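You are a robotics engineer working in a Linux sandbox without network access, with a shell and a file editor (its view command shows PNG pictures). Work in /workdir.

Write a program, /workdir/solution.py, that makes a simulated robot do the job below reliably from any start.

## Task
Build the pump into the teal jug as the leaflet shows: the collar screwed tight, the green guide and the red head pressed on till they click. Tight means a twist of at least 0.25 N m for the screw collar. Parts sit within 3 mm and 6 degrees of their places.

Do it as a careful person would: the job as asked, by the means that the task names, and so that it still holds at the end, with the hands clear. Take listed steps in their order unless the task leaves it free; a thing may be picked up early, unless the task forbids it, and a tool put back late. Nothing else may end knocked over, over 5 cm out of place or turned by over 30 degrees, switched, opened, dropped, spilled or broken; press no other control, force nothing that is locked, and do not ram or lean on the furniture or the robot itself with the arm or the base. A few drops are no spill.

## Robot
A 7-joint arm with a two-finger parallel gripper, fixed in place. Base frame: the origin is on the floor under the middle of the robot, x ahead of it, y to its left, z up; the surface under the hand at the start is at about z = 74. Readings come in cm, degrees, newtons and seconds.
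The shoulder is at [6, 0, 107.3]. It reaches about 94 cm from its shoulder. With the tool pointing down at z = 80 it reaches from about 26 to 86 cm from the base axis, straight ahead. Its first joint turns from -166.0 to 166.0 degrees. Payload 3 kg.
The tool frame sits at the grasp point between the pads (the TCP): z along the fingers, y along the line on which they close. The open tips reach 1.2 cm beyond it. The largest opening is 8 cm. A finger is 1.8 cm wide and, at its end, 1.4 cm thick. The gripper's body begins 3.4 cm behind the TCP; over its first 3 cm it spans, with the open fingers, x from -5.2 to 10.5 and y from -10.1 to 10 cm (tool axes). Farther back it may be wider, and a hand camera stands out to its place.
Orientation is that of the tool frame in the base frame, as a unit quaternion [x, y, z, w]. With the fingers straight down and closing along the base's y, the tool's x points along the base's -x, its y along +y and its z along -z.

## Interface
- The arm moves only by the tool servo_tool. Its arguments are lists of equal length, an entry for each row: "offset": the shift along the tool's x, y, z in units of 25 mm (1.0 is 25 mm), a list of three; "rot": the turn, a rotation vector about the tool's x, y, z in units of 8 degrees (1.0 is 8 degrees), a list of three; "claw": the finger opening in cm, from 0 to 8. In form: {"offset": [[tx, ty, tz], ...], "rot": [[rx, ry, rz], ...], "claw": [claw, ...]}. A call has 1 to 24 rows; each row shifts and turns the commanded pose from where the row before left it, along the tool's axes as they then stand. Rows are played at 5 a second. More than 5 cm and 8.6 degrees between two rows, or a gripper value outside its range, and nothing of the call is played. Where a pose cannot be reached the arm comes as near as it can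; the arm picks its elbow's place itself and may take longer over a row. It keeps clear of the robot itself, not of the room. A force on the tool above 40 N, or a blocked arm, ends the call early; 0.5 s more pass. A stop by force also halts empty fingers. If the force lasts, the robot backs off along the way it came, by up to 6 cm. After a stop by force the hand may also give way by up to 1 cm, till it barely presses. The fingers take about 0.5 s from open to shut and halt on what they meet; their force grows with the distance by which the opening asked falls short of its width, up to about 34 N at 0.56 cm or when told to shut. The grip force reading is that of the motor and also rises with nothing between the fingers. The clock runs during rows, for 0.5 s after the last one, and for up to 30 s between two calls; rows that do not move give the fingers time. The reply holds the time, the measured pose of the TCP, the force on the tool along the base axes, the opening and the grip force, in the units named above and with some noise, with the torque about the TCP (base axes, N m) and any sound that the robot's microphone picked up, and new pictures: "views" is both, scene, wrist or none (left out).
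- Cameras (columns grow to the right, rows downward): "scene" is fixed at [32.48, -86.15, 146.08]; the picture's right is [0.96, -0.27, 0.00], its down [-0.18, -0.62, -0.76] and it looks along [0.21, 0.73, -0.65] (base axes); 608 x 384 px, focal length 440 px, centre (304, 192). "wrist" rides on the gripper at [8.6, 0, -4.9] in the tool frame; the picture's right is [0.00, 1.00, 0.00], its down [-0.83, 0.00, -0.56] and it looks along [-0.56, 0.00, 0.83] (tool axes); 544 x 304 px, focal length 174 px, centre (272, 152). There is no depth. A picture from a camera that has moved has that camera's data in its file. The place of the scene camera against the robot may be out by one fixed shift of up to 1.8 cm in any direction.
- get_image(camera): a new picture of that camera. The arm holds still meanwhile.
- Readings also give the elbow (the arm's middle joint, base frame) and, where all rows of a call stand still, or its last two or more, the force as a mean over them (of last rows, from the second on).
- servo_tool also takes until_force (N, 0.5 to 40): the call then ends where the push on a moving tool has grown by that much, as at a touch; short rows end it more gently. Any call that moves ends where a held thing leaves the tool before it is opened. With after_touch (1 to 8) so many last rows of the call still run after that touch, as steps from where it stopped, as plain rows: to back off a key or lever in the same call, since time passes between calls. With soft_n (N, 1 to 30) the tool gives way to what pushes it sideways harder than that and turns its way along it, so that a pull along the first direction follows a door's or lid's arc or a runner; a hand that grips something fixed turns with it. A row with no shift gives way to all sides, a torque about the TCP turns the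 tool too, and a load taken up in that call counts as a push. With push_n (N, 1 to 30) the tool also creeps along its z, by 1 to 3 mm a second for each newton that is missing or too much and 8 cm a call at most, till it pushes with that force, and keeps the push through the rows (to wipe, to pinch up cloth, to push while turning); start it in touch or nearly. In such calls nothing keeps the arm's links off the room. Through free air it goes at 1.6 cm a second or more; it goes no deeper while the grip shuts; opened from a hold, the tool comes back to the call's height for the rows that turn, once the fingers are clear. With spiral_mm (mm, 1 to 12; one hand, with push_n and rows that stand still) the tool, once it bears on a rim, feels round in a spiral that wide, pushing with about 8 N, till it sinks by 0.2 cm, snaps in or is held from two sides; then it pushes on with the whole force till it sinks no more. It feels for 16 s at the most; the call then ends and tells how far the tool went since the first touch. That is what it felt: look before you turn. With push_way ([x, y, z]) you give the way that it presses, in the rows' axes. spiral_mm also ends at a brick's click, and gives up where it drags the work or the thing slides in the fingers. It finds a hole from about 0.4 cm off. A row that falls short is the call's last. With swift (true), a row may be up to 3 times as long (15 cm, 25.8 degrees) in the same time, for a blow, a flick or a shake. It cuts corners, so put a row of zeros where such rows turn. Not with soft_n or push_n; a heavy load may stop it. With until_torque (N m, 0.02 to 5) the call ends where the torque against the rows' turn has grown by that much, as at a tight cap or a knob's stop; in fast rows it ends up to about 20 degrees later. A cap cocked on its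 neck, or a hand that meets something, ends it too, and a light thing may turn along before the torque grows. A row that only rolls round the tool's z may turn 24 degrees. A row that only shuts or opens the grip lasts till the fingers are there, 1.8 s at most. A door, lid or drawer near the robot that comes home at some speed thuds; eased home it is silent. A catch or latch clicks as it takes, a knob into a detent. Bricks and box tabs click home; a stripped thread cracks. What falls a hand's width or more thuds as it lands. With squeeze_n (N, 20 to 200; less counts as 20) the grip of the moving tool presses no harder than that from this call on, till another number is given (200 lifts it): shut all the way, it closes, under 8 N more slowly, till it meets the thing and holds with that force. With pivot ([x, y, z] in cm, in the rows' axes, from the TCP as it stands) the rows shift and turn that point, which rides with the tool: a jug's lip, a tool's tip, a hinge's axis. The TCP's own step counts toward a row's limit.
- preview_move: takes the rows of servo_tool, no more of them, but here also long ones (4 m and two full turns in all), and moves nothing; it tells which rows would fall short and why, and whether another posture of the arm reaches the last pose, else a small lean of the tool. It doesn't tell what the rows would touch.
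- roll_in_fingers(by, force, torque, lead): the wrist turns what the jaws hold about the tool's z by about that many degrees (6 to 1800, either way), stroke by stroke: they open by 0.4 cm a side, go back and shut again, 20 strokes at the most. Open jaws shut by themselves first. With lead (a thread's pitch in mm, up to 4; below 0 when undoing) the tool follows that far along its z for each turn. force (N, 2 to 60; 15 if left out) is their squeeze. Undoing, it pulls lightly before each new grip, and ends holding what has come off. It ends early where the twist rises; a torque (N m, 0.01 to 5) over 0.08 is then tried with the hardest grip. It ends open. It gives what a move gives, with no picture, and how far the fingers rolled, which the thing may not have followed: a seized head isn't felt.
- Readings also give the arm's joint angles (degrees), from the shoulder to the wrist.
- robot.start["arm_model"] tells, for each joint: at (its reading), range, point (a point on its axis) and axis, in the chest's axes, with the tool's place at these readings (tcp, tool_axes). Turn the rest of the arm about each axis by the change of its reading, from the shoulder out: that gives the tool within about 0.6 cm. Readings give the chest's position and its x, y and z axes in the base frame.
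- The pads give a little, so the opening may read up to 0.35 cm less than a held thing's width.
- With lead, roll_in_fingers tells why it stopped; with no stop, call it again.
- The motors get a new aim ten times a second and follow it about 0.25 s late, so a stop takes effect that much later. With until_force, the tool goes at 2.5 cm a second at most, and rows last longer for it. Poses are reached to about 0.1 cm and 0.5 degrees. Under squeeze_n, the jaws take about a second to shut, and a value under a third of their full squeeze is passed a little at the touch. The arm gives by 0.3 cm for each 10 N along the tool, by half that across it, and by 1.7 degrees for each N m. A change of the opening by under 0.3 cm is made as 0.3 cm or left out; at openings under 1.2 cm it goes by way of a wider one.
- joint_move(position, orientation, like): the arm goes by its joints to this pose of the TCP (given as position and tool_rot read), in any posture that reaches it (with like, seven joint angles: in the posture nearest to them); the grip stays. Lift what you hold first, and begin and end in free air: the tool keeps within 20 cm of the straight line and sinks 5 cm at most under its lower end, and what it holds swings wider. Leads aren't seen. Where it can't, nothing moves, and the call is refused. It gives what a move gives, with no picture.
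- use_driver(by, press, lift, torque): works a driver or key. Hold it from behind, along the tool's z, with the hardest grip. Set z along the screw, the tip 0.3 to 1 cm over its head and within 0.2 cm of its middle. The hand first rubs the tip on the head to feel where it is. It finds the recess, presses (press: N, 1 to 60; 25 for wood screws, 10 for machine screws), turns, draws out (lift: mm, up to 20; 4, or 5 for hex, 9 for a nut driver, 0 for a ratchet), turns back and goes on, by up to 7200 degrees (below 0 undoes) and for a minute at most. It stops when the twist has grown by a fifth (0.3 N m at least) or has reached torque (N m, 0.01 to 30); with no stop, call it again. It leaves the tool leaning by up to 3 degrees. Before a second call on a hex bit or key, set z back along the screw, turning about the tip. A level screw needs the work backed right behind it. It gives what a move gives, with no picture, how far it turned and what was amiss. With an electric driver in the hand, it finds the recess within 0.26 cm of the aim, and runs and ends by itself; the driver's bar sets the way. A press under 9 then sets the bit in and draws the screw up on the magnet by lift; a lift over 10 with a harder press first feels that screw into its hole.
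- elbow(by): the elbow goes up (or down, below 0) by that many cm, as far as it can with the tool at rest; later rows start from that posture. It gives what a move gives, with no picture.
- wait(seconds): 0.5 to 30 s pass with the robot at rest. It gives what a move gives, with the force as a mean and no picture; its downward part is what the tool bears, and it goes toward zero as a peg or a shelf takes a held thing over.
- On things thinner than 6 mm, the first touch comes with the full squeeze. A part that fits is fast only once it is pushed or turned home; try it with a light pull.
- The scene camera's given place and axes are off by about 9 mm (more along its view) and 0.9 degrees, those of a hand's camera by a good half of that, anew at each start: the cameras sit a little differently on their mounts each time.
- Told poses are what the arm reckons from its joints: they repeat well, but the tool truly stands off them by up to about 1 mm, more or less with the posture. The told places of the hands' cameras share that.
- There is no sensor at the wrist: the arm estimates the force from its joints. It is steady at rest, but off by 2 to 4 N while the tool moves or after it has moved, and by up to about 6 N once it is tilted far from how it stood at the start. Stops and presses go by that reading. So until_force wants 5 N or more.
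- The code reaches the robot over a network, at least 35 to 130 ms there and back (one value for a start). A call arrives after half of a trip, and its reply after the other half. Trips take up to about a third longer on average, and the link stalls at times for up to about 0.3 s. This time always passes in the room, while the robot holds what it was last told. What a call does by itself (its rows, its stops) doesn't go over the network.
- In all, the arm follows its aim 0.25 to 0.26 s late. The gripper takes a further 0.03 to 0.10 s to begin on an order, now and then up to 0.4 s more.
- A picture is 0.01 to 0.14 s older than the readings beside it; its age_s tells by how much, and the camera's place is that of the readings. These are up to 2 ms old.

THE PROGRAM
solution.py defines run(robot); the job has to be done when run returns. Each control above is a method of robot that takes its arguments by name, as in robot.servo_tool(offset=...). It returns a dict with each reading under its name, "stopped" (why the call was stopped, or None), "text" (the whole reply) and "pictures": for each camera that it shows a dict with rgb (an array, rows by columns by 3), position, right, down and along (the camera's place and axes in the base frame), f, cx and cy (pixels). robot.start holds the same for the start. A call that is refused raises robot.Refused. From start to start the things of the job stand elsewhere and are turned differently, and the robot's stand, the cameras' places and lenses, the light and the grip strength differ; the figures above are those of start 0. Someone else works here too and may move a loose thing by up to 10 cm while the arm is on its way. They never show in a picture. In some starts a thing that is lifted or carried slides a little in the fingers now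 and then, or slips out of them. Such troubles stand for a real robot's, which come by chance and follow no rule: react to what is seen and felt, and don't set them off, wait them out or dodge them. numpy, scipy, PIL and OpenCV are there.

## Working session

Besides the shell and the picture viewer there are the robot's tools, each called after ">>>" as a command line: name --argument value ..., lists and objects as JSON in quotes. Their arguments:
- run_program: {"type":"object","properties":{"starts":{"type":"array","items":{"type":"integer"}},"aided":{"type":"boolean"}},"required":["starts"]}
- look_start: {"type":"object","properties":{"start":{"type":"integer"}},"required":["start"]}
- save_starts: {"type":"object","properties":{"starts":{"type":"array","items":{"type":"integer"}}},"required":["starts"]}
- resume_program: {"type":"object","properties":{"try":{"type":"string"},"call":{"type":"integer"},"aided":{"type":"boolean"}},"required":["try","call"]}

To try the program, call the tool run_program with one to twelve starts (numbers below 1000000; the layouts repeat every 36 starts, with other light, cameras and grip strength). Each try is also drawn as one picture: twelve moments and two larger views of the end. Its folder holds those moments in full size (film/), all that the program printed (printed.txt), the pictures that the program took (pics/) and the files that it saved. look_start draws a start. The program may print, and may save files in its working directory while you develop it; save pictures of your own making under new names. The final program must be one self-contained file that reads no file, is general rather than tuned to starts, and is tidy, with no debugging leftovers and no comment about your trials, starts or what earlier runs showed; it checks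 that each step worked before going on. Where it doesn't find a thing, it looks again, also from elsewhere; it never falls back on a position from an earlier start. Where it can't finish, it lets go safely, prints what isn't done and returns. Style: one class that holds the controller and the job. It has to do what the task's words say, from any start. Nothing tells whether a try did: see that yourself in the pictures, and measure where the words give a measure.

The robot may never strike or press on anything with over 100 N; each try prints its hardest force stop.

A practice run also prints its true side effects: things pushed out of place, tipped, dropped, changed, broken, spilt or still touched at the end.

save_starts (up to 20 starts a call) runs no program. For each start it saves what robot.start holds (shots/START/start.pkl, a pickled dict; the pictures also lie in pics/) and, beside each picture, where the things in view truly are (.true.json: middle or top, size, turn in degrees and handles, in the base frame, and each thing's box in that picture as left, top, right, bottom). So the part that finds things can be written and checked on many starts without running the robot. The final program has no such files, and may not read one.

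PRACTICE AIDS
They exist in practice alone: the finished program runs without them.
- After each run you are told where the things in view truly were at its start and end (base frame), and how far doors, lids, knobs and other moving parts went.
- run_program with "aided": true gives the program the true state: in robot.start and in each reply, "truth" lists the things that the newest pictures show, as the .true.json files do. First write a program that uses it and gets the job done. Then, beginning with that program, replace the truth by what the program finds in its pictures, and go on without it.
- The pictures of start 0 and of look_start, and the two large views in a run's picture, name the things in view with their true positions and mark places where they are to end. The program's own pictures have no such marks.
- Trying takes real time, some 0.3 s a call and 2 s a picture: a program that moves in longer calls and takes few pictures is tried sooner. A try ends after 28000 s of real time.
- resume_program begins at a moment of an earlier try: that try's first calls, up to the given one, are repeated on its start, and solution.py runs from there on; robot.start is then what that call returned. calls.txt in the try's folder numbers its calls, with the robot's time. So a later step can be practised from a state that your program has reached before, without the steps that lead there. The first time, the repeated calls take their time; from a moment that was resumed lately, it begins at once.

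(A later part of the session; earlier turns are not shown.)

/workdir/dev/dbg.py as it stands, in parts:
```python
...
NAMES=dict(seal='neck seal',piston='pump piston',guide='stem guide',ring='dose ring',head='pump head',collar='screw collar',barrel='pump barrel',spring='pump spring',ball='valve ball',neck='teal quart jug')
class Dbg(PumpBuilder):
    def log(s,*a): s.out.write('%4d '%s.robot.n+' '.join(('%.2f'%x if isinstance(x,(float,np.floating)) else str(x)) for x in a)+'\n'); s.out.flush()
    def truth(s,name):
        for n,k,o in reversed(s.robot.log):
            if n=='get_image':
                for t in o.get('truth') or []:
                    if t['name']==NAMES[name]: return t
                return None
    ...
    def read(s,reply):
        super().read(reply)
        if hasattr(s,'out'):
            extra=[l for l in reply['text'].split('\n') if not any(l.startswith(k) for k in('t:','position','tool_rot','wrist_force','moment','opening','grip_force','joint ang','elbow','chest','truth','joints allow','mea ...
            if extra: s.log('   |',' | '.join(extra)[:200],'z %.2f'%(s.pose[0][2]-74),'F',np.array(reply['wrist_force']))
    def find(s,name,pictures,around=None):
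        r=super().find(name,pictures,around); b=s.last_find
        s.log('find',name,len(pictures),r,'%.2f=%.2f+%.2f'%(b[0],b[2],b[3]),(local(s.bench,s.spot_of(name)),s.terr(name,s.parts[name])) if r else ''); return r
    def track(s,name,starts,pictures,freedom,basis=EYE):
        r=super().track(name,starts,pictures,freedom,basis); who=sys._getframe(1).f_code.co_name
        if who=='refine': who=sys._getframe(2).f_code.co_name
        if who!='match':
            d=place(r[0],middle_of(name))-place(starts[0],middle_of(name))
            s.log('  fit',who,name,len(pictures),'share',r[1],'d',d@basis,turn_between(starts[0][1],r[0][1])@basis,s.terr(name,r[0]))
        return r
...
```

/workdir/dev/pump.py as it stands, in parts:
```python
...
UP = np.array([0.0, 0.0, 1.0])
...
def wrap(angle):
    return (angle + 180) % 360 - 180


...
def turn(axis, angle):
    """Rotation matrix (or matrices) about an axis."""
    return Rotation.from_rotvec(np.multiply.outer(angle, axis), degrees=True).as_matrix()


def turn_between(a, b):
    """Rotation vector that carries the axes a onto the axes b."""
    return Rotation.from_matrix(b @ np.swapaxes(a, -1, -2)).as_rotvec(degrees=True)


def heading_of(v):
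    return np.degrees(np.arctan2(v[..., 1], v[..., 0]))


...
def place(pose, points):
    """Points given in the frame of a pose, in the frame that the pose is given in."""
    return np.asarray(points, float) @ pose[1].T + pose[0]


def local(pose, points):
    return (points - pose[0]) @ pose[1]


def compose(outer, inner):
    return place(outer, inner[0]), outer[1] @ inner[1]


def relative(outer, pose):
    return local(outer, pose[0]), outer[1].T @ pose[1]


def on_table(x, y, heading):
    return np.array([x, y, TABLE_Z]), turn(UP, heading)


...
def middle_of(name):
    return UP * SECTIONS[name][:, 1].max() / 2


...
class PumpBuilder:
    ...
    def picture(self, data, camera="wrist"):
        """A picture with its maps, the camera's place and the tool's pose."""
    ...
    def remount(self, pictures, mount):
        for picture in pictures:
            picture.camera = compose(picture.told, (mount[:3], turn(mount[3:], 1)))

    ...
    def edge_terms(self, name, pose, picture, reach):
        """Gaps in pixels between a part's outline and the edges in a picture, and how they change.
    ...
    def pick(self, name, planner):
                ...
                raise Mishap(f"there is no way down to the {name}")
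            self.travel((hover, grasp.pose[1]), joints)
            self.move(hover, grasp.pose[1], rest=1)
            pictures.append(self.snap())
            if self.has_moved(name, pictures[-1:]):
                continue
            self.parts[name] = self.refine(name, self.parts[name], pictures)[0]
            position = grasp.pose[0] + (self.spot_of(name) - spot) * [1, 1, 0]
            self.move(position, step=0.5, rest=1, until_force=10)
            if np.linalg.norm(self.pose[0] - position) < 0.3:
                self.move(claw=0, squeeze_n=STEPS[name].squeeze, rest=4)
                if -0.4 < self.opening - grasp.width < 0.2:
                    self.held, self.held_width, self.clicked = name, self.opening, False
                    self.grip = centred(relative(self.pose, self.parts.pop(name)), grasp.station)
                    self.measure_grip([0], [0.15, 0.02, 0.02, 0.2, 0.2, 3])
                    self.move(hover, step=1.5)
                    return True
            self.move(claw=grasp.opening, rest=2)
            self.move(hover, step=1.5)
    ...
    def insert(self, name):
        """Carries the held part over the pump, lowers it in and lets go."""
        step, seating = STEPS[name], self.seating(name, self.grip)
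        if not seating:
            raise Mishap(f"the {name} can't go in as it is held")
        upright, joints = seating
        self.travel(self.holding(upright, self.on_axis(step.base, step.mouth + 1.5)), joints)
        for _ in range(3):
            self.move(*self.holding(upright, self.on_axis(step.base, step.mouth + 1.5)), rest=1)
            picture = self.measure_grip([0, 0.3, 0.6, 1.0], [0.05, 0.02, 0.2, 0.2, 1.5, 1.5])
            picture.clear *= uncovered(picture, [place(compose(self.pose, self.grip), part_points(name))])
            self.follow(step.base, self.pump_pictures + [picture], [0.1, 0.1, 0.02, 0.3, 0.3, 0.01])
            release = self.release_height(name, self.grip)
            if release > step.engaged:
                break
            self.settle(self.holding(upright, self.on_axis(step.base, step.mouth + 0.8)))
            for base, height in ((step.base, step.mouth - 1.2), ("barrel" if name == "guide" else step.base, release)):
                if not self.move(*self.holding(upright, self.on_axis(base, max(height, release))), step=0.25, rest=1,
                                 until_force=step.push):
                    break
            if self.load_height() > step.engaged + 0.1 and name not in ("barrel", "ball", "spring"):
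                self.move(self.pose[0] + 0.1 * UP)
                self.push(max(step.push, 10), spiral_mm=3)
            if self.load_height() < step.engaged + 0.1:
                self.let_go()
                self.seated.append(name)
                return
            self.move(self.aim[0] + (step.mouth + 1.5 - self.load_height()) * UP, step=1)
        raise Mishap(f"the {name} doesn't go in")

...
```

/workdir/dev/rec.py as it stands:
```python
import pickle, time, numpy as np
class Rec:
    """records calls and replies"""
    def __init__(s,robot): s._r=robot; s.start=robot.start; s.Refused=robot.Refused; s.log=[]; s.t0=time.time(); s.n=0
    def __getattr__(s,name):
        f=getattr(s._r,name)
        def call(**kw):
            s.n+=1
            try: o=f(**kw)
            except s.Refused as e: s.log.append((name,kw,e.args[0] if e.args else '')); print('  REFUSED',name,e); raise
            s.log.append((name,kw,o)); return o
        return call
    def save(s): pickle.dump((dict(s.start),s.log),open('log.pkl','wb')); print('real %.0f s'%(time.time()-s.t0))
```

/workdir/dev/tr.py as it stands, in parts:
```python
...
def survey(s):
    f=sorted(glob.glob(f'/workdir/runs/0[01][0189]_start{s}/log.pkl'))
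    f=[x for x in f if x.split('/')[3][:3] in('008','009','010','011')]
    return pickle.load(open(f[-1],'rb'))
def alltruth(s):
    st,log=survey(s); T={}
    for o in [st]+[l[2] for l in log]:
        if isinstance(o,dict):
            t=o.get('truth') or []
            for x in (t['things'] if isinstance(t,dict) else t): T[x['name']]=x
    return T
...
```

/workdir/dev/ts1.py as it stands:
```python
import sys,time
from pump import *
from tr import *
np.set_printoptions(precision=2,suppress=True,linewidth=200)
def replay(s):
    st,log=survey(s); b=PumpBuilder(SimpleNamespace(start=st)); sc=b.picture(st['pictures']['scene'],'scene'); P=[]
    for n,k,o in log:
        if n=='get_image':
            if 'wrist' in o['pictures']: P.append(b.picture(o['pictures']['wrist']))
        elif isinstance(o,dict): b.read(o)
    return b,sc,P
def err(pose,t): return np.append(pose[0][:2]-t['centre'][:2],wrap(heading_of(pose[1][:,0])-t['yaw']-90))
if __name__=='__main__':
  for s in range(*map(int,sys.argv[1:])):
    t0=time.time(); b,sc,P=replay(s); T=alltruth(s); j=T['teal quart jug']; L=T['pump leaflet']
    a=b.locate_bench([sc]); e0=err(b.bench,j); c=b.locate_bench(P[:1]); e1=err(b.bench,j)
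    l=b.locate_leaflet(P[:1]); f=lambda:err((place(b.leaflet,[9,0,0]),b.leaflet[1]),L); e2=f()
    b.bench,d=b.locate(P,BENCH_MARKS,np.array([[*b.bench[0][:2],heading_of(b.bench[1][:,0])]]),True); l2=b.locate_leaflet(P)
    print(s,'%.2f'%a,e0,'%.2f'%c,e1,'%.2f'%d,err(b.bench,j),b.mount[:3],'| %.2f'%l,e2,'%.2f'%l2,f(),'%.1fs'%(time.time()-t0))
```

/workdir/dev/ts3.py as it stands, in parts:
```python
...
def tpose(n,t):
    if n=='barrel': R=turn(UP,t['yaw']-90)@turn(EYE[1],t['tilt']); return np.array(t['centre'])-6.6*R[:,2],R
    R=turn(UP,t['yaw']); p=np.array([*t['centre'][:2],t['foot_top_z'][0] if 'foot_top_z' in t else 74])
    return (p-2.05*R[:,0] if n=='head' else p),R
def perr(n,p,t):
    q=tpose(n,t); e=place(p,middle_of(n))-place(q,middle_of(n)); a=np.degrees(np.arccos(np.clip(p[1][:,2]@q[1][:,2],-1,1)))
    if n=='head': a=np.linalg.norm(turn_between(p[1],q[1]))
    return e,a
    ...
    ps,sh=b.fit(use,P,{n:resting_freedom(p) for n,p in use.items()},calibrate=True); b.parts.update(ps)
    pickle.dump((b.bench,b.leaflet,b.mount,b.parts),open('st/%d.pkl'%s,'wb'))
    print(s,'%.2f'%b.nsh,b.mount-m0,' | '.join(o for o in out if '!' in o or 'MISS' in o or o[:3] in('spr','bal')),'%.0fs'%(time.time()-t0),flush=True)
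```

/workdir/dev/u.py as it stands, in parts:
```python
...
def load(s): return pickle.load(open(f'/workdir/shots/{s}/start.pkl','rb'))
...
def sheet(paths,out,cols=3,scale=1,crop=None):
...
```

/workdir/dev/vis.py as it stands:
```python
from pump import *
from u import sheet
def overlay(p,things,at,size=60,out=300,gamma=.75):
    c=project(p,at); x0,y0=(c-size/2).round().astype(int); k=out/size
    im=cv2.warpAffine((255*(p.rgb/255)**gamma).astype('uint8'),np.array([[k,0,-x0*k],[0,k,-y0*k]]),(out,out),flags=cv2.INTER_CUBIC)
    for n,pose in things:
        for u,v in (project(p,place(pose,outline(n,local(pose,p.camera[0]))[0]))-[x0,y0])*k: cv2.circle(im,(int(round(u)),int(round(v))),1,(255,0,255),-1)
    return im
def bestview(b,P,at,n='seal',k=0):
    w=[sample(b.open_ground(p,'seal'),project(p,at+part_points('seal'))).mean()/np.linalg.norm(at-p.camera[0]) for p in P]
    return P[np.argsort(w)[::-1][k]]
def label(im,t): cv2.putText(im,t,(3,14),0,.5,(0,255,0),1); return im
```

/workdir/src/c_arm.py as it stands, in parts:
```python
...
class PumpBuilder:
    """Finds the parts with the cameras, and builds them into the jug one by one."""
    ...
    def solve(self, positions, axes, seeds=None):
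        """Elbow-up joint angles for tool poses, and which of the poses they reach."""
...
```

```bash
cd /workdir && cut -c1-200 runs/031_start9/trace.txt
```

```text
   1 locate_bench -> 0.88 (0.0s)
   4 locate_bench -> 0.89 (0.0s)
   4 locate_leaflet -> 0.49 (0.0s)
  28 locate_leaflet -> 0.25 (0.2s)
  28 calibrate -> [-0.32  0.12 -0.81  0.19 -0.31 -0.05] z 74.00 err [-0.1  0.1  0. ] tilt 0.0/0 yaw -0.1 (0.4s)
  37 calibrate -> [-0.25  0.15 -0.81  0.21 -0.49 -0.03] z 74.05 err [-0.12  0.09  0.05] tilt 0.0/0 yaw -0.1 (0.5s)
  37 find seal 9 True 1.42=0.86+0.91 (array([11.49, -6.4 ,  0.75]), 'err [-0.24  0.07  0.09] tilt 0.0/0')
  37 find piston 9 True 1.37=0.88+0.85 (array([-2.21, 33.83,  3.5 ]), 'err [-0.08  0.12  0.05] tilt 0.0/0')
  37 find guide 9 True 1.45=0.85+0.94 (array([ -4.23, -15.47,   0.85]), 'err [-0.17  0.12  0.1 ] tilt 0.0/0')
  37 find ring 9 True 1.33=0.68+0.91 (array([  3.83, -15.6 ,   0.6 ]), 'err [-0.2   0.08  0.05] tilt 0.0/0')
  37 find head 9 True 1.46=0.90+0.93 (array([-11.25,   0.9 ,   1.2 ]), 'err [-0.09  0.1   0.04] tilt 0.0/0 yaw -0.6')
  37 find collar 9 True 1.17=0.47+0.85 (array([ 10.15, -19.73,   1.  ]), 'err [-0.19  0.15  0.04] tilt 0.0/0')
  37 find barrel 9 True 1.26=0.56+0.91 (array([ 9.01, 11.72,  1.39]), 'err [-0.19  0.1  -0.06] tilt 85.7/86')
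  37 find spring 9 True 1.07=0.69+0.65 (array([16.56, 35.08,  2.  ]), 'err [-0.21  0.04  0.05] tilt 0.0/0')
  37 find ball 9 True 1.13=0.70+0.70 (array([-15.64,   7.5 ,   0.65]), 'err [-0.05  0.11  0.1 ] tilt 0.0/0')
  37 calibrate -> [-0.26  0.25 -0.87  0.54 -0.46 -0.04] z 74.06 err [-0.12  0.08  0.06] tilt 0.0/0 yaw -0.1 (4.5s)
  44 find seal 2 True 1.45=0.89+0.93 (array([11.58, -6.38,  0.75]), 'err [-0.15  0.09  0.11] tilt 0.0/0')
  44   fit has_moved collar 1 share 0.86 d [ 0.06  0.03 -0.  ] [ 0.  0. -0.] err [-0.09  0.12  0.04] tilt 0.0/0
  44   fit has_moved barrel 2 share 0.87 d [ 0.01 -0.03  0.03] [ 0.71 -0.58 -0.12] err [-0.12  0.05  0.06] tilt 85.3/86
  44   fit has_moved ring 1 share 0.90 d [ 0.05  0.03 -0.  ] [ 0. -0. -0.] err [-0.12  0.07  0.05] tilt 0.0/0
  44   fit has_moved guide 1 share 0.89 d [ 0.05  0.02 -0.  ] [ 0.  0. -0.] err [-0.12  0.11  0.1 ] tilt 0.0/0
  44 direct_grasp seal -> kind [0.  0.  0.3 0.  1.3] cost 1.1 op 5.0 h -220 (0.3s)
  49   fit has_moved seal 1 share 0.87 d [-0.   -0.03 -0.  ] [ 0.  0. -0.] err [-0.16  0.06  0.11] tilt 0.0/0
  49   fit pick seal 3 share 0.91 d [-0.   -0.01 -0.  ] [ 0.  0. -0.] err [-0.16  0.08  0.11] tilt 0.0/0
  52   fit measure_grip seal 1 share 0.71 d [0.08 0.   0.01] [-0.03 -0.04 -0.01] err [-0.13  0.12  0.02] tilt 0.1/1
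  53 pick seal -> (True, 3.55) (1.9s)
  58   fit measure_grip seal 1 share 0.50 d [-0.01  0.03 -0.34] [-0.03 -0.61 -0.02] err [ 0.08  0.25 -0.08] tilt 0.5/1
  58   fit follow neck 4 share 0.87 d [ 0.   -0.01  0.  ] [-0.06 -0.    0.  ] err [-0.12  0.08  0.07] tilt 0.1/0 yaw -0.1
  66 let_go -> [ 0.07 -0.04 13.04] (0.0s)
  66 insert seal -> None (0.6s)
  69    | stopped in row 15: the force on the tool changed by as much as was asked; the commanded pose now lies on the row's line, as far along as the tool got z 15.30 F [-3.2  0.   2.9]
  71 push 30 -> [ 0.01 -0.02 14.86] (0.0s)
  72 press_home seal -> True (0.0s)
  78   fit inspect seal 2 share 0.86 d [ 0.09  0.04 -0.01] [ 0.21  0.13 -0.  ] err [-0.14  0.12  0.1 ] tilt 0.2/0
  78 inspect seal -> -0.01 (1.3s)
  78 install seal -> None (3.8s)
  84 find barrel 2 True 1.38=0.74+0.93 (array([ 9.12, 11.73,  1.44]), 'err [-0.09  0.1   0.  ] tilt 85.8/86')
  84 direct_grasp barrel -> kind [71.    0.    0.55  0.    1.3 ] cost 9.0 op 3.8 h 51 (0.1s)
  88   fit has_moved barrel 1 share 0.95 d [-0.03  0.01  0.02] [-0.09  0.07  0.07] err [-0.11  0.12  0.02] tilt 85.9/86
  88   fit pick barrel 3 share 0.94 d [-0.03 -0.    0.05] [-0.22  0.17  0.03] err [-0.11  0.1   0.05] tilt 86.1/86
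  91   fit measure_grip barrel 1 share 0.78 d [-0.    0.12  0.  ] [ 0.    0.02 -0.26] err [-0.1   0.17  0.05] tilt 86.1/86
  92 pick barrel -> (True, 2.43) (3.2s)
  97   fit measure_grip barrel 1 share 0.77 d [ 0.1  -0.02  0.1 ] [-0.2   0.65  0.2 ] err [-0.14  0.06  0.2 ] tilt 1.2/0
  97   fit follow seal 3 share 0.85 d [-0.    0.    0.01] [ 0.09 -0.05  0.  ] err [-0.14  0.13  0.11] tilt 0.3/0
 101    | stopped in row 3: the force on the tool changed by as much as was asked; the commanded pose now lies on the row's line, as far along as the tool got z 17.09 F [-2.3  0.2  4.4]
 105 let_go -> [0.21 0.11 7.11] (0.0s)
 105 insert barrel -> None (0.5s)
 112 push 30 -> [ 0.23  0.05 16.49] (0.0s)
 113 press_home barrel -> True (0.1s)
 119   fit inspect barrel 2 share 0.90 d [-0.03 -0.   -0.04] [-0.12 -0.03 -0.  ] err [-0.17  0.12  0.07] tilt 0.1/0
 119 inspect barrel -> -0.04 (1.7s)
 119 install barrel -> None (5.5s)
 125 find ball 2 True 1.12=0.80+0.64 (array([-15.72,   7.52,   0.65]), 'err [-0.14  0.13  0.11] tilt 0.0/0')
 125   fit has_moved head 2 share 0.94 d [-0.01 -0.01 -0.  ] [-0.    0.   -0.18] err [-0.16  0.1   0.03] tilt 0.0/0 yaw -0.7
 125 direct_grasp ball -> kind [0.   0.   0.55 0.   1.3 ] cost 0.6 op 2.6 h 40 (0.1s)
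 129   fit has_moved ball 1 share 0.70 d [-0.15 -0.08 -0.  ] [ 0. -0.  0.] err [-0.28  0.04  0.11] tilt 0.0/0
 129   fit pick ball 3 share 0.63 d [-0.11 -0.07 -0.  ] [-0. -0.  0.] err [-0.24  0.06  0.11] tilt 0.0/0
 132   fit measure_grip ball 1 share 0.55 d [-0.09  0.   -0.  ] [ 0. -0. -0.] err [-0.2  -0.11  0.11] tilt 0.0/13
 133 pick ball -> (True, 1.1) (1.1s)
 138   fit measure_grip ball 1 share 0.48 d [0.   0.   0.02] [-0.   -0.02  0.  ] err [-0.17 -0.18  0.13] tilt 0.1/13
 138   fit follow barrel 3 share 0.88 d [ 0. -0. -0.] [ 0.   -0.01  0.  ] err [-0.16  0.12  0.07] tilt 0.1/0
 144 let_go -> [ 0.14  0.13 15.28] (0.0s)
 144 insert ball -> None (0.4s)
 147   fit inspect ball 1 share 0.84 d [ 0.04  0.08 -0.  ] [ 0. -0. -0.] err [-0.13  0.11  0.36] tilt 0.0/35
 147   fit follow barrel 2 share 0.90 d [-0.  0.  0.] [-0.02  0.03  0.  ] err [-0.17  0.02  0.07] tilt 0.1/0
 147 inspect ball -> -0.00 (0.4s)
 147 install ball -> None (1.8s)
 155 find spring 2 True 1.08=0.64+0.68 (array([16.66, 35.08,  2.  ]), 'err [-0.12  0.04  0.06] tilt 0.0/0')
 155   fit has_moved piston 1 share 0.93 d [-0.11  0.   -0.  ] [-0.  0.  0.] err [-0.26  0.1   0.06] tilt 0.0/0
 155 direct_grasp spring -> kind [5.  0.  0.3 0.  1.3] cost 0.7 op 3.2 h 60 (0.5s)
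 161   fit has_moved spring 1 share 0.57 d [-0.07 -0.01 -0.  ] [ 0. -0. -0.] err [-0.19  0.02  0.06] tilt 0.0/0
 161   fit pick spring 3 share 0.60 d [-0.02  0.   -0.  ] [ 0.01 -0.   -0.  ] err [-0.14  0.04  0.06] tilt 0.0/0
 164   fit measure_grip spring 1 share 0.38 d [-0.01  0.   -0.  ] [ 0.01 -0.02  0.01] err [ 0.04 -0.02  0.06] tilt 0.1/0
 165 pick spring -> (True, 1.86) (1.8s)
 170   fit measure_grip spring 1 share 0.47 d [ 0.02  0.01 -0.01] [ 0.01 -0.76  0.01] err [0.   0.03 0.07] tilt 0.9/0
 170   fit follow barrel 3 share 0.87 d [ 0.01 -0.    0.  ] [-0.02 -0.   -0.  ] err [-0.16  0.02  0.07] tilt 0.2/0
 173    | stopped in row 8: the force on the tool changed by as much as was asked; the commanded pose now lies on the row's line, as far along as the tool got z 19.27 F [0.1 0.7 0. ]
 177   fit measure_grip spring 1 share 0.58 d [ 0.01  0.01 -0.02] [ 0.  -0.7  0. ] err [-0.    0.17 -0.13] tilt 1.0/5
 177   fit follow barrel 3 share 0.85 d [-0.01  0.01  0.  ] [0. 0. 0.] err [-0.17  0.02  0.07] tilt 0.2/0
 181    | stopped in row 7: the force on the tool changed by as much as was asked; the commanded pose now lies on the row's line, as far along as the tool got z 19.14 F [-0.8  1.9  0.9]
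 185   fit measure_grip spring 1 share 0.53 d [ 0.01  0.01 -0.04] [ 0.04 -0.53  0.02] err [ 0.08  0.17 -0.17] tilt 0.3/7
 185   fit follow barrel 3 share 0.88 d [-0.01  0.01  0.  ] [0.05 0.01 0.  ] err [-0.18  0.03  0.07] tilt 0.1/0
 187    | stopped in row 9: the force on the tool changed by as much as was asked; the commanded pose now lies on the row's line, as far along as the tool got z 19.10 F [0.2 1.  1. ]
 192    | heard: thud | stopped in row 4: the held thing left the tool; the commanded pose is now the measured one z 13.25 F [-0.7 -0.5  2.1]
 199 find spring 2 False 0.00=0.00+0.00 
 224 find spring 8 True 1.13=0.64+0.81 (array([-19.8 ,   2.88,   0.89]), 'err [-0.12  0.09  0.06] tilt 90.7/90')
 231 find spring 2 True 1.07=0.73+0.71 (array([-19.8 ,   2.89,   0.9 ]), 'err [-0.12  0.1   0.06] tilt 90.5/90')
 231   fit has_moved head 2 share 0.93 d [-0.02 -0.04 -0.  ] [-0.   0.  -0.1] err [-0.17  0.08  0.03] tilt 0.0/0 yaw -0.6
 231 direct_grasp spring -> kind [60.    0.    0.55  0.    1.3 ] cost 6.4 op 3.2 h -80 (0.1s)
 235   fit has_moved spring 1 share 0.57 d [ 0.08 -0.09 -0.01] [ 0.52  0.08 -0.64] err [-0.04  0.01  0.06] tilt 91.0/90
 235   fit pick spring 3 share 0.61 d [ 0.04 -0.06 -0.01] [0.39 0.07 0.37] err [-0.08  0.03  0.05] tilt 90.9/90
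 238   fit measure_grip spring 1 share 0.40 d [ 0.1  -0.01 -0.  ] [ 0.   -0.01  0.8 ] err [-0.02 -0.06  0.05] tilt 90.9/90
 239 pick spring -> (True, 1.86) (4.5s)
 247   fit measure_grip spring 1 share 0.40 d [0.01 0.   0.01] [-0.01 -1.38 -0.  ] err [-0.04  0.    0.05] tilt 1.2/1
 247   fit follow barrel 3 share 0.84 d [-0.   -0.02  0.01] [-0.12  0.11 -0.  ] err [-0.08  0.01  0.08] tilt 0.2/0
 249    | stopped in row 6: the force on the tool changed by as much as was asked; the commanded pose now lies on the row's line, as far along as the tool got z 18.77 F [-2.3 -0.4  2.5]
 253   fit measure_grip spring 1 share 0.34 d [ 0.01 -0.    0.04] [-0.02 -1.27 -0.03] err [-0.02 -0.04  0.03] tilt 1.6/2
 253   fit follow barrel 3 share 0.83 d [ 0.   -0.01 -0.01] [-0.14  0.04 -0.  ] err [-0.18 -0.    0.07] tilt 0.4/0
 257    | stopped in row 6: the force on the tool changed by as much as was asked; the commanded pose now lies on the row's line, as far along as the tool got z 18.76 F [0.2 0.9 0.4]
 261   fit measure_grip spring 1 share 0.41 d [0.01 0.   0.02] [-0.   -0.73 -0.  ] err [0.04 0.03 0.08] tilt 0.5/3
 261   fit follow barrel 3 share 0.81 d [-0.02 -0.01 -0.  ] [-0.12  0.14  0.  ] err [-0.1  -0.01  0.07] tilt 0.6/0
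 265    | stopped in row 6: the force on the tool changed by as much as was asked; the commanded pose now lies on the row's line, as far along as the tool got z 18.76 F [-0.5 -1.   0.9]
```

View /workdir/runs/031_start9/film.png

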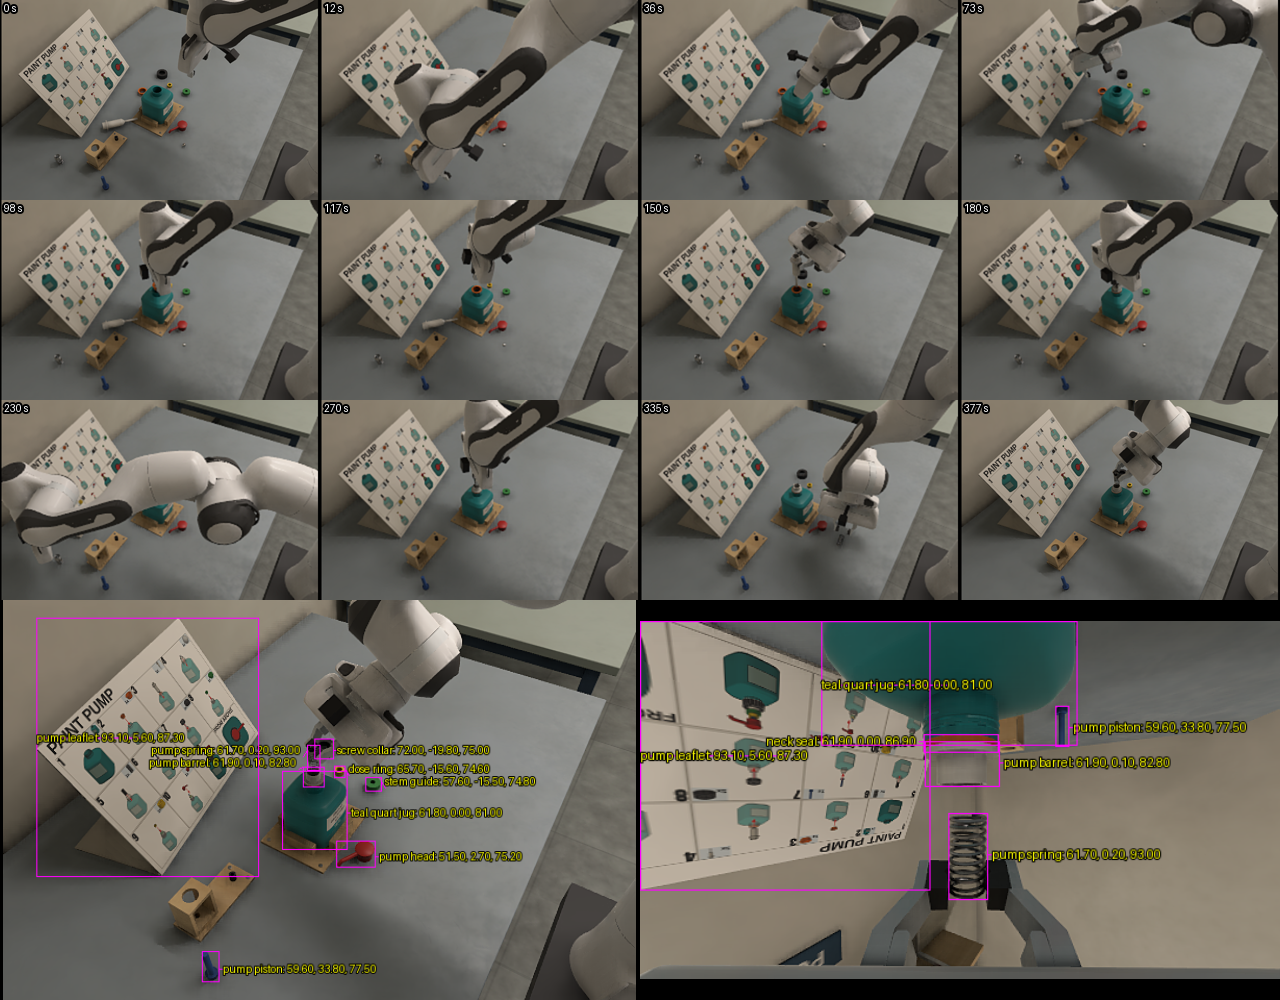

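```bash
cd /workdir/dev && cat > rp.py <<'E'
"""offline access to a run"""
import glob
from dbg import *
from vis import *
class Run:
    def __init__(s,tag):
        s.d=sorted(glob.glob('/workdir/runs/%s*'%tag))[-1]; s.start,s.log=pickle.load(open(s.d+'/log.pkl','rb')); s.states=pickle.load(open(s.d+'/states.pkl','rb'))
        s.off=s.start.get('offset',0)
    def reply(s,n): return next((o for _,k,o in s.log[:n-s.off][::-1] if isinstance(o,dict) and 'position' in o),s.start)
    def at(s,n,name=None):
        """builder in the last saved state at or before call n"""
        b=PumpBuilder(SimpleNamespace(start=s.start)); m,nm,st=[x for x in s.states if x[0]<=n and name in(None,x[1])][-1]; b.__dict__.update(pickle.loads(st)); b.read(s.reply(n)); b.aim=b.pose; return b
    def pic(s,b,n):
        keep=b.reply; b.read(s.reply(n)); p=b.picture(s.log[n-1-s.off][2]['pictures']['wrist']); p.n=n; b.read(keep); return p
    def shots(s,lo=0,hi=1e9): return [i+1+s.off for i,(n,k,o) in enumerate(s.log) if n=='get_image' and k['camera']=='wrist' and lo<=i+1+s.off<=hi]
    def truth(s,n,name): return next((t for t in s.log[n-1-s.off][2].get('truth') or [] if t['name']==NAMES[name]),None)
    def calls(s,lo,hi):
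        for i in range(lo,hi+1):
            n,k,o=s.log[i-1-s.off]
            if isinstance(o,dict) and 'position' in o: print(i,n,len(k.get('claw',[])),{a:v for a,v in k.items() if a in('until_force','push_n','spiral_mm','squeeze_n')},np.array(o['position']),'F',np.array(o.get('mean force',o['wrist_force'])),'op',o['opening'],o.get('heard') or '',(o['stopped'] or '')[:40])
            else: print(i,n,'' if isinstance(o,dict) else o)
E
cat > q2.py <<'E'
from rp import *
R=Run('031'); ims=[]
for n,name,st in ((52,'seal',53),(58,'seal',53),(91,'barrel',92),(97,'barrel',92),(132,'ball',133),(138,'ball',133),(164,'spring',165),(170,'spring',165),(177,'spring',165),(238,'spring',239),(247,'spring',239),(261,'spring',239)):
    b=R.at(st,'insert'); p=R.pic(b,n); pose=compose(p.tool,b.grip); B=turn(UP,heading_of(p.tool[1][:,1])-90)
    q,sh=b.track(name,[pose],[p],[.2,.3,.05,.5,.5,1],B); t=R.truth(n,name); c=place(q,middle_of(name))
    print(n,name,'%.2f'%sh,'in tool',local(p.tool,c),'truth in told tool',local(p.tool,np.array(t['centre'])),'err',c-t['centre'])
    ims.append(label(overlay(p,[(name,q)],p.tool[0],130,390),str(n)))
sheet(ims,'m.png',cols=4)
R.calls(161,175)
E
OMP_NUM_THREADS=1 python q2.py
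```

```text
52 seal 0.73 in tool [0.03 0.   1.27] truth in told tool [0.2  0.01 1.29] err [-0.13  0.12  0.02]
58 seal 0.36 in tool [ 0.02 -0.09  1.27] truth in told tool [ 0.28 -0.07  1.53] err [0.18 0.19 0.27]
91 barrel 0.87 in tool [2.99 0.16 1.87] truth in told tool [ 3.04 -0.07  1.94] err [-0.13  0.2   0.05]
97 barrel 0.78 in tool [2.88 0.09 1.97] truth in told tool [ 3.05 -0.06  2.  ] err [-0.12  0.08  0.17]
132 ball 0.60 in tool [0.18 0.01 0.89] truth in told tool [-0.05 -0.05  1.  ] err [-0.21 -0.11  0.11]
138 ball 0.43 in tool [0.13 0.13 0.89] truth in told tool [-0.08  0.03  1.  ] err [-0.22 -0.06  0.11]
164 spring 0.52 in tool [0.08 0.13 1.93] truth in told tool [0.18 0.04 1.96] err [-0.03  0.12  0.04]
170 spring 0.65 in tool [0.07 0.13 1.92] truth in told tool [ 0.19 -0.01  1.99] err [-0.04  0.18  0.08]
177 spring 0.71 in tool [0.14 0.13 1.92] truth in told tool [ 0.27 -0.09  1.8 ] err [-0.08  0.25 -0.1 ]
238 spring 0.45 in tool [ 0.7  -0.09  1.42] truth in told tool [0.76 0.02 1.51] err [-0.09 -0.12  0.05]
247 spring 0.59 in tool [0.55 0.2  1.59] truth in told tool [ 0.77 -0.04  1.49] err [-0.12  0.29  0.15]
261 spring 0.63 in tool [0.54 0.19 1.58] truth in told tool [0.76 0.01 1.44] err [-0.03  0.29  0.12]
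161 get_image 
162 servo_tool 10 {'until_force': 10} [78.4  35.13 77.94] F [-3.   2.1  2.3] op 3.1  
163 servo_tool 5 {'squeeze_n': 20} [78.44 35.09 77.97] F [-1.83  2.32  1.72] op 1.86  
164 get_image 
165 servo_tool 3 {} [78.45 35.08 81.91] F [0.  1.1 0.2] op 1.86  
166 servo_tool 5 {} [78.5  35.09 95.99] F [0.2 1.6 2.2] op 1.86  
167 joint_move 0 {} [61.72  0.11 96.  ] F [ 1.1 -0.8  0.7] op 1.86  
168 servo_tool 1 {} [61.7   0.13 94.86] F [-0.9 -0.3  0.6] op 1.86  
169 servo_tool 2 {} [61.7   0.12 94.9 ] F [-0.96 -0.31  0.58] op 1.86  
170 get_image 
171 servo_tool 2 {} [61.82  0.22 94.25] F [2.5 0.2 2. ] op 1.86  
172 servo_tool 2 {} [61.75  0.16 94.28] F [-0.1  0.5  4.2] op 1.86  
173 servo_tool 9 {'until_force': 8} [61.79  0.14 93.27] F [0.1 0.7 0. ] op 1.82  stopped in row 8: the force on the tool 
174 servo_tool 5 {} [61.72  0.1  93.26] F [-0.34  0.46  0.42] op 1.82  
175 servo_tool 2 {} [61.73  0.1  94.93] F [-1.9 -0.8  1.2] op 1.82  
```

View /workdir/dev/m.png

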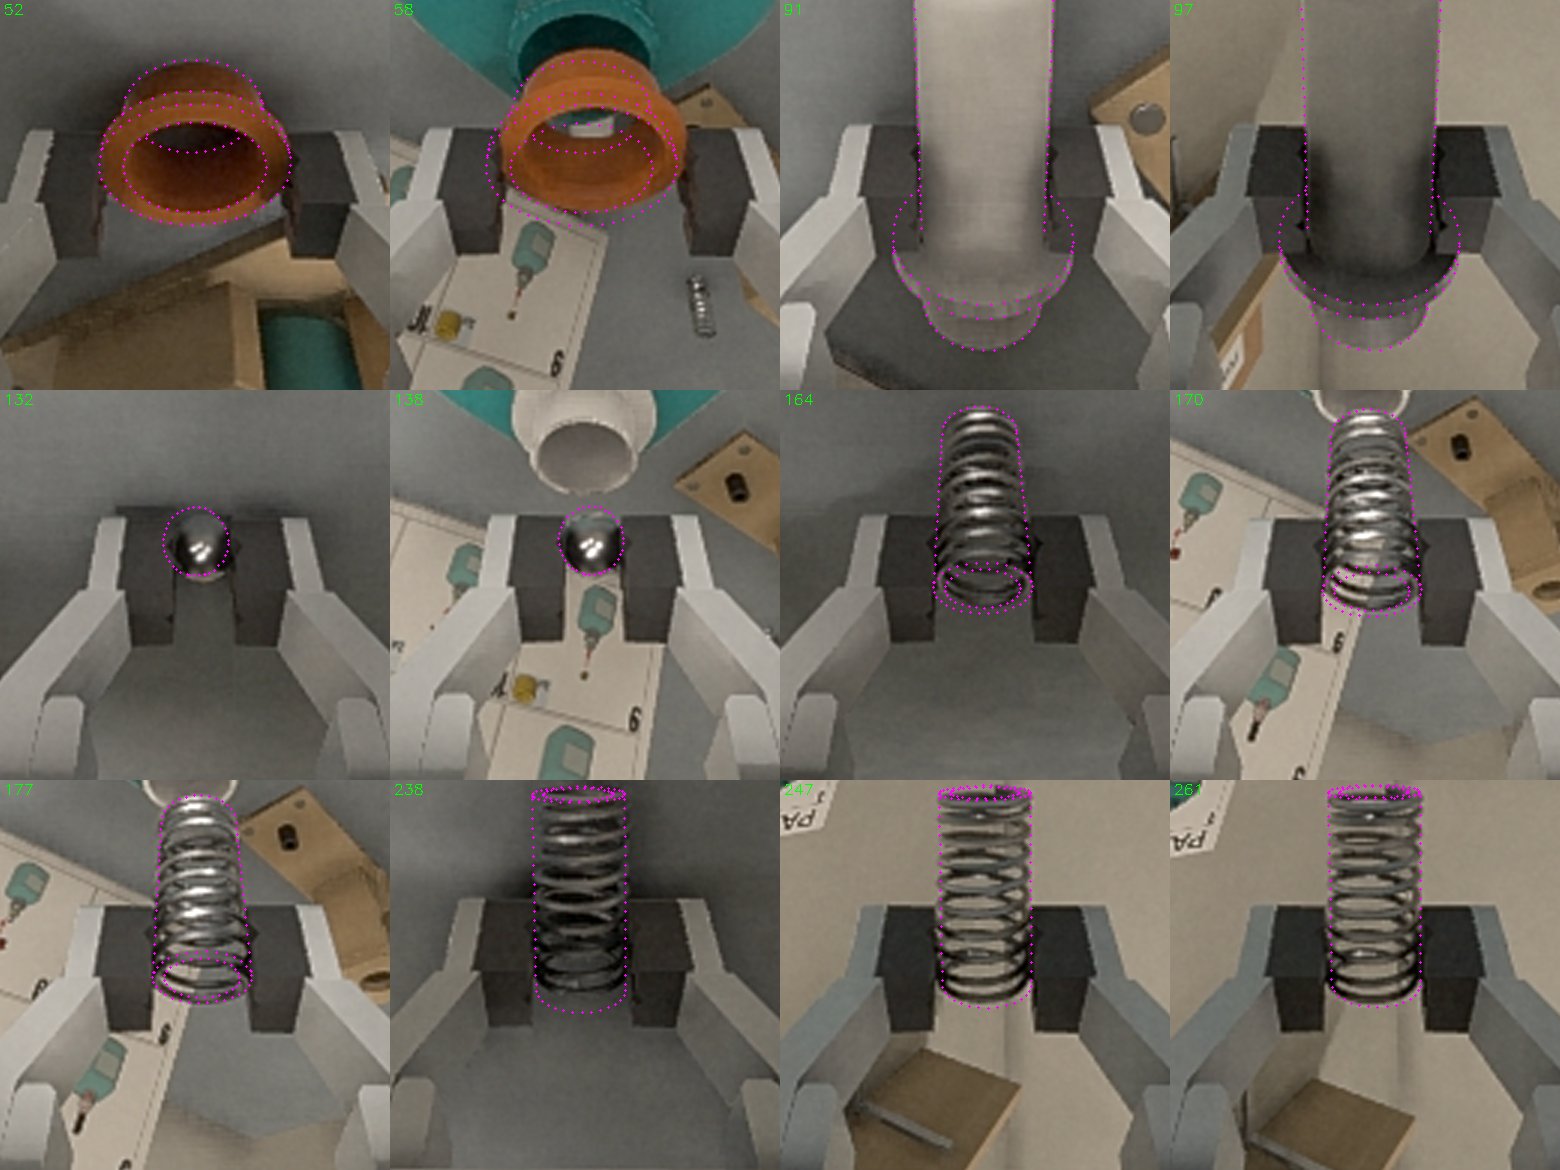

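```bash
cd /workdir/dev && cat > q3.py <<'E'
from rp import *
from ts3 import tpose
R=Run('031'); b=R.at(40); ns=R.shots(0,47)+[81,84,122,125,152,155]; ns=[n for n in ns if n in R.shots()]; P=[R.pic(b,n) for n in ns]
T={}
for n in R.shots(0,47):
    for k in NAMES:
        t=R.truth(n,k)
        if t: T[k]=t
use=['seal','piston','guide','ring','head','collar']
tp={k:tpose(k,T[k]) for k in use}; tp['neck']=on_table(*T['neck']['centre'][:2],0)
b.parts.update(tp); print(b.mount)
def terms(p,reach=2):
    G=[];J=[]
    for k,pose in tp.items():
        if k=='seal' and p.n>50: continue
        if k=='neck' and p.n>50: continue
        g,c,_=b.edge_terms(k,pose,p,reach); G.append(g); J.append(c)
    return np.concatenate(G),np.vstack(J)
for mode in ('mount','both'):
  for it,reach in enumerate((4,3,2,2,1.5)):
    g,J=zip(*[terms(p,reach) for p in P]); g=np.concatenate(g); J=np.vstack(J); A=J[:,[0,1,2,6,7,8,9,10,11]].copy()
    if mode=='mount': A[:,:3]=0
    x=np.zeros(9)
    for w in(reach,reach/2,reach/4,reach/4):
        W=A.T/(1+((g-A@x)/w)**2); x=np.linalg.solve(W@A+1e-3*np.eye(9),W@g)
    tp={k:(p[0]+x[:3],p[1]) for k,p in tp.items()}; b.parts.update(tp); b.mount+=x[3:]; b.remount(P,b.mount)
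  print(mode,b.mount,'world',tp['neck'][0]-[*T['neck']['centre'][:2],74],'rms',np.median(abs(g-A@x)))
  for p in P:
    g,J=terms(p); A=J[:,:3]; x=np.zeros(3)
    for w in(2,1,.5,.5): W=A.T/(1+((g-A@x)/w)**2); x=np.linalg.solve(W@A+np.eye(3)*10,W@g)
    print('  ',p.n,len(g),'h %.0f'%wrap(heading_of(p.tool[1][:,1])-90),p.tool[0].round(),'resid',x)
E
OMP_NUM_THREADS=1 python q3.py
```

```text
[-0.26  0.25 -0.87  0.54 -0.46 -0.04]
mount [-0.36  0.36 -0.96  0.8  -0.4  -0.19] world [0. 0. 0.] rms 0.6168015855117334
   4 763 h -0 [ 55.   7. 103.] resid [-0.24  0.04  0.11]
   7 537 h 0 [ 50. -24.  91.] resid [-0.18  0.06  0.06]
   10 387 h 0 [52.  1. 91.] resid [-0.17  0.07  0.15]
   13 320 h 0 [50. 29. 91.] resid [-0.11  0.04  0.05]
   16 120 h 90 [62. 41. 91.] resid [-0.1   0.06 -0.14]
   19 380 h -180 [70. 21. 91.] resid [-0.11 -0.06 -0.01]
   22 627 h -180 [70.  1. 91.] resid [-0.14  0.03 -0.07]
   25 625 h -180 [ 64. -23.  91.] resid [-0.15  0.16  0.03]
   28 662 h 90 [62. -7. 91.] resid [-0.05  0.04  0.09]
   31 814 h -180 [57.  0. 93.] resid [-0.09  0.13  0.12]
   34 309 h -180 [62.  0. 95.] resid [-0.07  0.07 -0.05]
   37 388 h 91 [62. -0. 95.] resid [-0.03 -0.01  0.07]
   41 163 h 61 [74. -4. 85.] resid [-0.09  0.05  0.1 ]
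   44 447 h -29 [75. -7. 85.] resid [-0.12 -0.01  0.05]
   81 258 h -45 [72. 10. 86.] resid [-0.08 -0.    0.01]
   84 110 h 45 [72. 13. 86.] resid [-0.22  0.27 -0.06]
   122 488 h -15 [48.  7. 85.] resid [-0.14  0.05  0.06]
   125 112 h 75 [47. 10. 85.] resid [-0.08  0.08  0.17]
   152 0 h 56 [79. 36. 87.] resid [0. 0. 0.]
   155 117 h 146 [76. 36. 86.] resid [-0.36  0.12 -0.05]
both [-0.26  0.26 -0.88  0.58 -0.48 -0.06] world [-0.15  0.09  0.05] rms 0.23564563927193924
   4 762 h -0 [ 55.   7. 103.] resid [-0.03 -0.02 -0.03]
   7 528 h 0 [ 50. -24.  91.] resid [ 0.   -0.01 -0.  ]
   10 383 h 0 [52.  1. 91.] resid [-0.01  0.03  0.04]
   13 319 h 0 [50. 29. 91.] resid [-0.01 -0.02 -0.05]
   16 120 h 90 [62. 41. 91.] resid [-0.02  0.01 -0.1 ]
   19 384 h -180 [70. 21. 91.] resid [-0.03 -0.08 -0.04]
   22 639 h -180 [70.  1. 91.] resid [-0.01 -0.   -0.03]
   25 641 h -180 [ 64. -23.  91.] resid [-0.02 -0.    0.04]
   28 659 h 90 [62. -7. 91.] resid [ 0.01 -0.03  0.01]
   31 846 h -180 [57.  0. 93.] resid [-0.   -0.01 -0.02]
   34 328 h -180 [62.  0. 95.] resid [0.02 0.02 0.02]
   37 387 h 91 [62. -0. 95.] resid [0.04 0.   0.  ]
   41 175 h 61 [74. -4. 85.] resid [-0.02 -0.    0.01]
   44 480 h -29 [75. -7. 85.] resid [0.02 0.   0.01]
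   81 282 h -45 [72. 10. 86.] resid [0.01 0.02 0.03]
   84 124 h 45 [72. 13. 86.] resid [-0.06  0.25 -0.11]
   122 497 h -15 [48.  7. 85.] resid [-0.01  0.   -0.  ]
   125 110 h 75 [47. 10. 85.] resid [-0.04  0.02  0.05]
   152 0 h 56 [79. 36. 87.] resid [0. 0. 0.]
   155 117 h 146 [76. 36. 86.] resid [-0.28  0.03 -0.13]
```

```bash
cd /workdir/dev && cat > q4.py <<'E'
from rp import *
np.set_printoptions(precision=3)
R=Run('031'); b=R.at(40)
for n in R.shots()[::2]:
    p=R.pic(b,n); r=relative(p.tool,p.told); nom=np.array([[0,1,0],[-.829,0,-.559],[-.559,0,.829]]).T
    print(n,'h %4.0f'%wrap(heading_of(p.tool[1][:,1])-90),r[0],turn_between(nom,r[1]),'world',p.told[0]-place(p.tool,CAMERA_IN_TOOL))
print(R.log[3][2]['pictures']['wrist'].keys(),R.log[3][2]['text'][:300],R.log[2][2]['tool_rot'],R.log[2][2]['position'])
E
OMP_NUM_THREADS=1 python q4.py
```

```text
4 h   -0 [ 8.706  0.084 -4.935] [ 0.006 -0.249  0.113] world [-0.102  0.084  0.046]
10 h    0 [ 8.689  0.091 -4.926] [ 0.005 -0.207  0.042] world [-0.074  0.09   0.056]
16 h   90 [ 8.515  0.062 -4.954] [-0.071 -0.306  0.094] world [-0.063  0.099  0.02 ]
22 h -180 [ 8.51  -0.082 -4.975] [ 0.102 -0.231  0.064] world [-0.111  0.082  0.038]
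28 h   90 [ 8.545  0.091 -4.986] [-0.044 -0.214  0.007] world [-0.091  0.081  0.061]
34 h -180 [ 8.5   -0.111 -4.902] [-0.01  -0.273  0.04 ] world [-0.091  0.111  0.043]
41 h   61 [ 8.568  0.152 -4.972] [-0.03  -0.275  0.05 ] world [-0.113  0.109  0.068]
49 h  140 [ 8.467 -0.015 -4.974] [ 0.023 -0.285  0.074] world [-0.093  0.097  0.074]
58 h   50 [ 8.57   0.136 -4.972] [-0.053 -0.178  0.116] world [-0.084  0.111  0.072]
78 h  -45 [ 8.714  0.007 -4.968] [-0.037 -0.192  0.08 ] world [-0.085  0.095  0.039]
84 h   45 [ 8.598  0.129 -4.922] [-0.074 -0.227  0.102] world [-0.089  0.094  0.022]
91 h   51 [ 8.617  0.149 -4.959] [-0.038 -0.2    0.029] world [-0.116  0.094  0.061]
116 h   75 [ 8.494  0.104 -4.946] [-0.074 -0.294  0.145] world [-0.077  0.115  0.07 ]
122 h  -15 [ 8.723  0.054 -4.929] [-0.011 -0.19   0.097] world [-0.102  0.083  0.042]
129 h   40 [ 8.62   0.099 -4.91 ] [-0.075 -0.257  0.091] world [-0.08   0.062  0.01 ]
138 h   40 [ 8.606  0.157 -4.974] [-0.045 -0.184  0.123] world [-0.107  0.115  0.074]
152 h   56 [ 8.58   0.134 -4.972] [-0.067 -0.199  0.113] world [-0.1    0.09   0.072]
161 h   60 [ 8.55   0.143 -4.962] [-0.004 -0.268  0.067] world [-0.102  0.11   0.067]
170 h   50 [ 8.564  0.097 -4.983] [-0.048 -0.151  0.058] world [-0.055  0.084  0.086]
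185 h   50 [ 8.591  0.124 -4.946] [-0.087 -0.234  0.103] world [-0.09   0.085  0.047]
199 h  -15 [ 8.691  0.045 -4.943] [ 0.016 -0.104  0.076] world [-0.072  0.066  0.052]
206 h    0 [ 8.717  0.098 -4.915] [-0.071 -0.137  0.14 ] world [-0.104  0.098  0.056]
212 h   90 [ 8.547  0.097 -4.946] [-0.065 -0.339  0.091] world [-0.096  0.067  0.024]
218 h -180 [ 8.534 -0.095 -4.996] [ 0.029 -0.272  0.112] world [-0.096  0.095  0.066]
224 h   90 [ 8.522  0.099 -5.003] [-0.081 -0.197  0.11 ] world [-0.099  0.109  0.069]
231 h   -0 [ 8.708  0.081 -4.922] [-0.002 -0.288  0.057] world [-0.105  0.081  0.034]
238 h  -80 [ 8.729 -0.074 -4.878] [ 0.033 -0.195  0.062] world [-0.094  0.108  0.045]
253 h   60 [ 8.528  0.125 -4.889] [ 0.045 -0.246  0.125] world [-0.085  0.101  0.059]
dict_keys(['position', 'right', 'down', 'along', 'f', 'cx', 'cy', 'age_s', 'rgb']) taken [0.001, 0.999, 0.001, -0.05] [55.21, 7.38, 102.74]
```

```bash
cd /workdir/dev && cat > q5.py <<'E'
from ts3 import *
np.set_printoptions(precision=2)
nom=np.array([[0,1,0],[-.829,0,-.559],[-.559,0,.829]]).T
for s in range(0,35,2):
    b,sc,P=replay(s); A=np.vstack([np.hstack([p.tool[1],EYE]) for p in P]); y=np.concatenate([p.told[0]-p.tool[0] for p in P])
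    x=np.linalg.lstsq(A,y,rcond=None)[0]; T=alltruth(s); bench=pickle.load(open('st/%d.pkl'%s,'rb'))
    e=np.mean([perr(n,bench[3][n],T[NAMES[n]])[0] for n in('seal','ring','guide','collar','piston') if NAMES[n] in T],0)
    print(s,'in tool',x[:3],'world',x[3:],'rms %.3f'%np.std(y-A@x),'rot',np.mean([turn_between(nom,p.tool[1].T@p.told[1]) for p in P],0),'f',P[0].f,'parts err',e)
E
OMP_NUM_THREADS=1 python q5.py
```

```text
0 in tool [ 8.6   0.01 -4.86] world [ 0.11 -0.02  0.08] rms 0.012 rot [ 0.01 -0.27  0.02] f 173.8 parts err [0.1  0.03 0.01]
2 in tool [ 8.58 -0.   -4.85] world [0.12 0.   0.11] rms 0.016 rot [-0.01 -0.22 -0.03] f 173.8 parts err [ 0.14  0.04 -0.  ]
4 in tool [ 8.6  -0.   -4.88] world [ 0.03 -0.09  0.05] rms 0.019 rot [-0.04 -0.23  0.07] f 173.8 parts err [ 0.09 -0.01 -0.  ]
6 in tool [ 8.6   0.01 -4.89] world [ 0.05 -0.1   0.05] rms 0.015 rot [-0.02 -0.26  0.05] f 173.8 parts err [ 0.06 -0.1  -0.  ]
8 in tool [ 8.57 -0.   -4.8 ] world [ 0.14 -0.03  0.16] rms 0.018 rot [ 0.05 -0.23 -0.1 ] f 173.8 parts err [ 0.19 -0.05 -0.  ]
10 in tool [ 8.59  0.01 -4.83] world [ 0.14 -0.06  0.12] rms 0.013 rot [ 0.03 -0.22 -0.07] f 173.8 parts err [ 0.18 -0.15 -0.  ]
12 in tool [ 8.61 -0.01 -4.92] world [0.14 0.05 0.04] rms 0.014 rot [-0.02 -0.21 -0.09] f 173.8 parts err [ 0.17 -0.08 -0.  ]
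14 in tool [ 8.6   0.   -4.91] world [0.11 0.04 0.04] rms 0.014 rot [-0.04 -0.22  0.02] f 173.8 parts err [ 0.16  0.07 -0.01]
16 in tool [ 8.62 -0.01 -4.95] world [0.12 0.08 0.02] rms 0.014 rot [ 0.01 -0.2   0.01] f 173.8 parts err [ 0.13  0.04 -0.  ]
18 in tool [ 8.58 -0.   -4.88] world [0.07 0.11 0.09] rms 0.015 rot [ 0.02 -0.23 -0.07] f 173.8 parts err [ 0.05  0.17 -0.  ]
20 in tool [ 8.61 -0.   -4.91] world [ 0.02 -0.1   0.03] rms 0.014 rot [ 0.04 -0.25 -0.04] f 173.8 parts err [ 0.07 -0.08 -0.  ]
22 in tool [ 8.62  0.   -4.95] world [ 0.12 -0.02 -0.  ] rms 0.012 rot [ 0.01 -0.22  0.02] f 173.8 parts err [ 0.2  -0.09  0.  ]
24 in tool [ 8.58  0.   -4.86] world [-0.08  0.05  0.09] rms 0.012 rot [-0.04 -0.22  0.04] f 173.8 parts err [-0.18  0.06 -0.  ]
26 in tool [ 8.69 -0.   -4.85] world [ 0.03 -0.1   0.04] rms 0.014 rot [-0.04 -0.23  0.02] f 173.8 parts err [ 0.   -0.07 -0.  ]
28 in tool [ 8.6   0.   -4.89] world [0.07 0.08 0.05] rms 0.014 rot [-0.03 -0.22  0.08] f 173.8 parts err [0.04 0.14 0.  ]
30 in tool [ 8.57  0.   -4.84] world [-0.04 -0.08  0.11] rms 0.013 rot [-0.01 -0.24  0.02] f 173.8 parts err [-0.05 -0.07  0.  ]
32 in tool [ 8.57  0.   -4.82] world [-0.1   0.02  0.12] rms 0.015 rot [-0.04 -0.25  0.12] f 173.8 parts err [-0.1  -0.07  0.  ]
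34 in tool [ 8.57  0.01 -4.83] world [-0.07 -0.08  0.13] rms 0.013 rot [-0.03 -0.22  0.05] f 173.8 parts err [-0.15 -0.04  0.  ]
```

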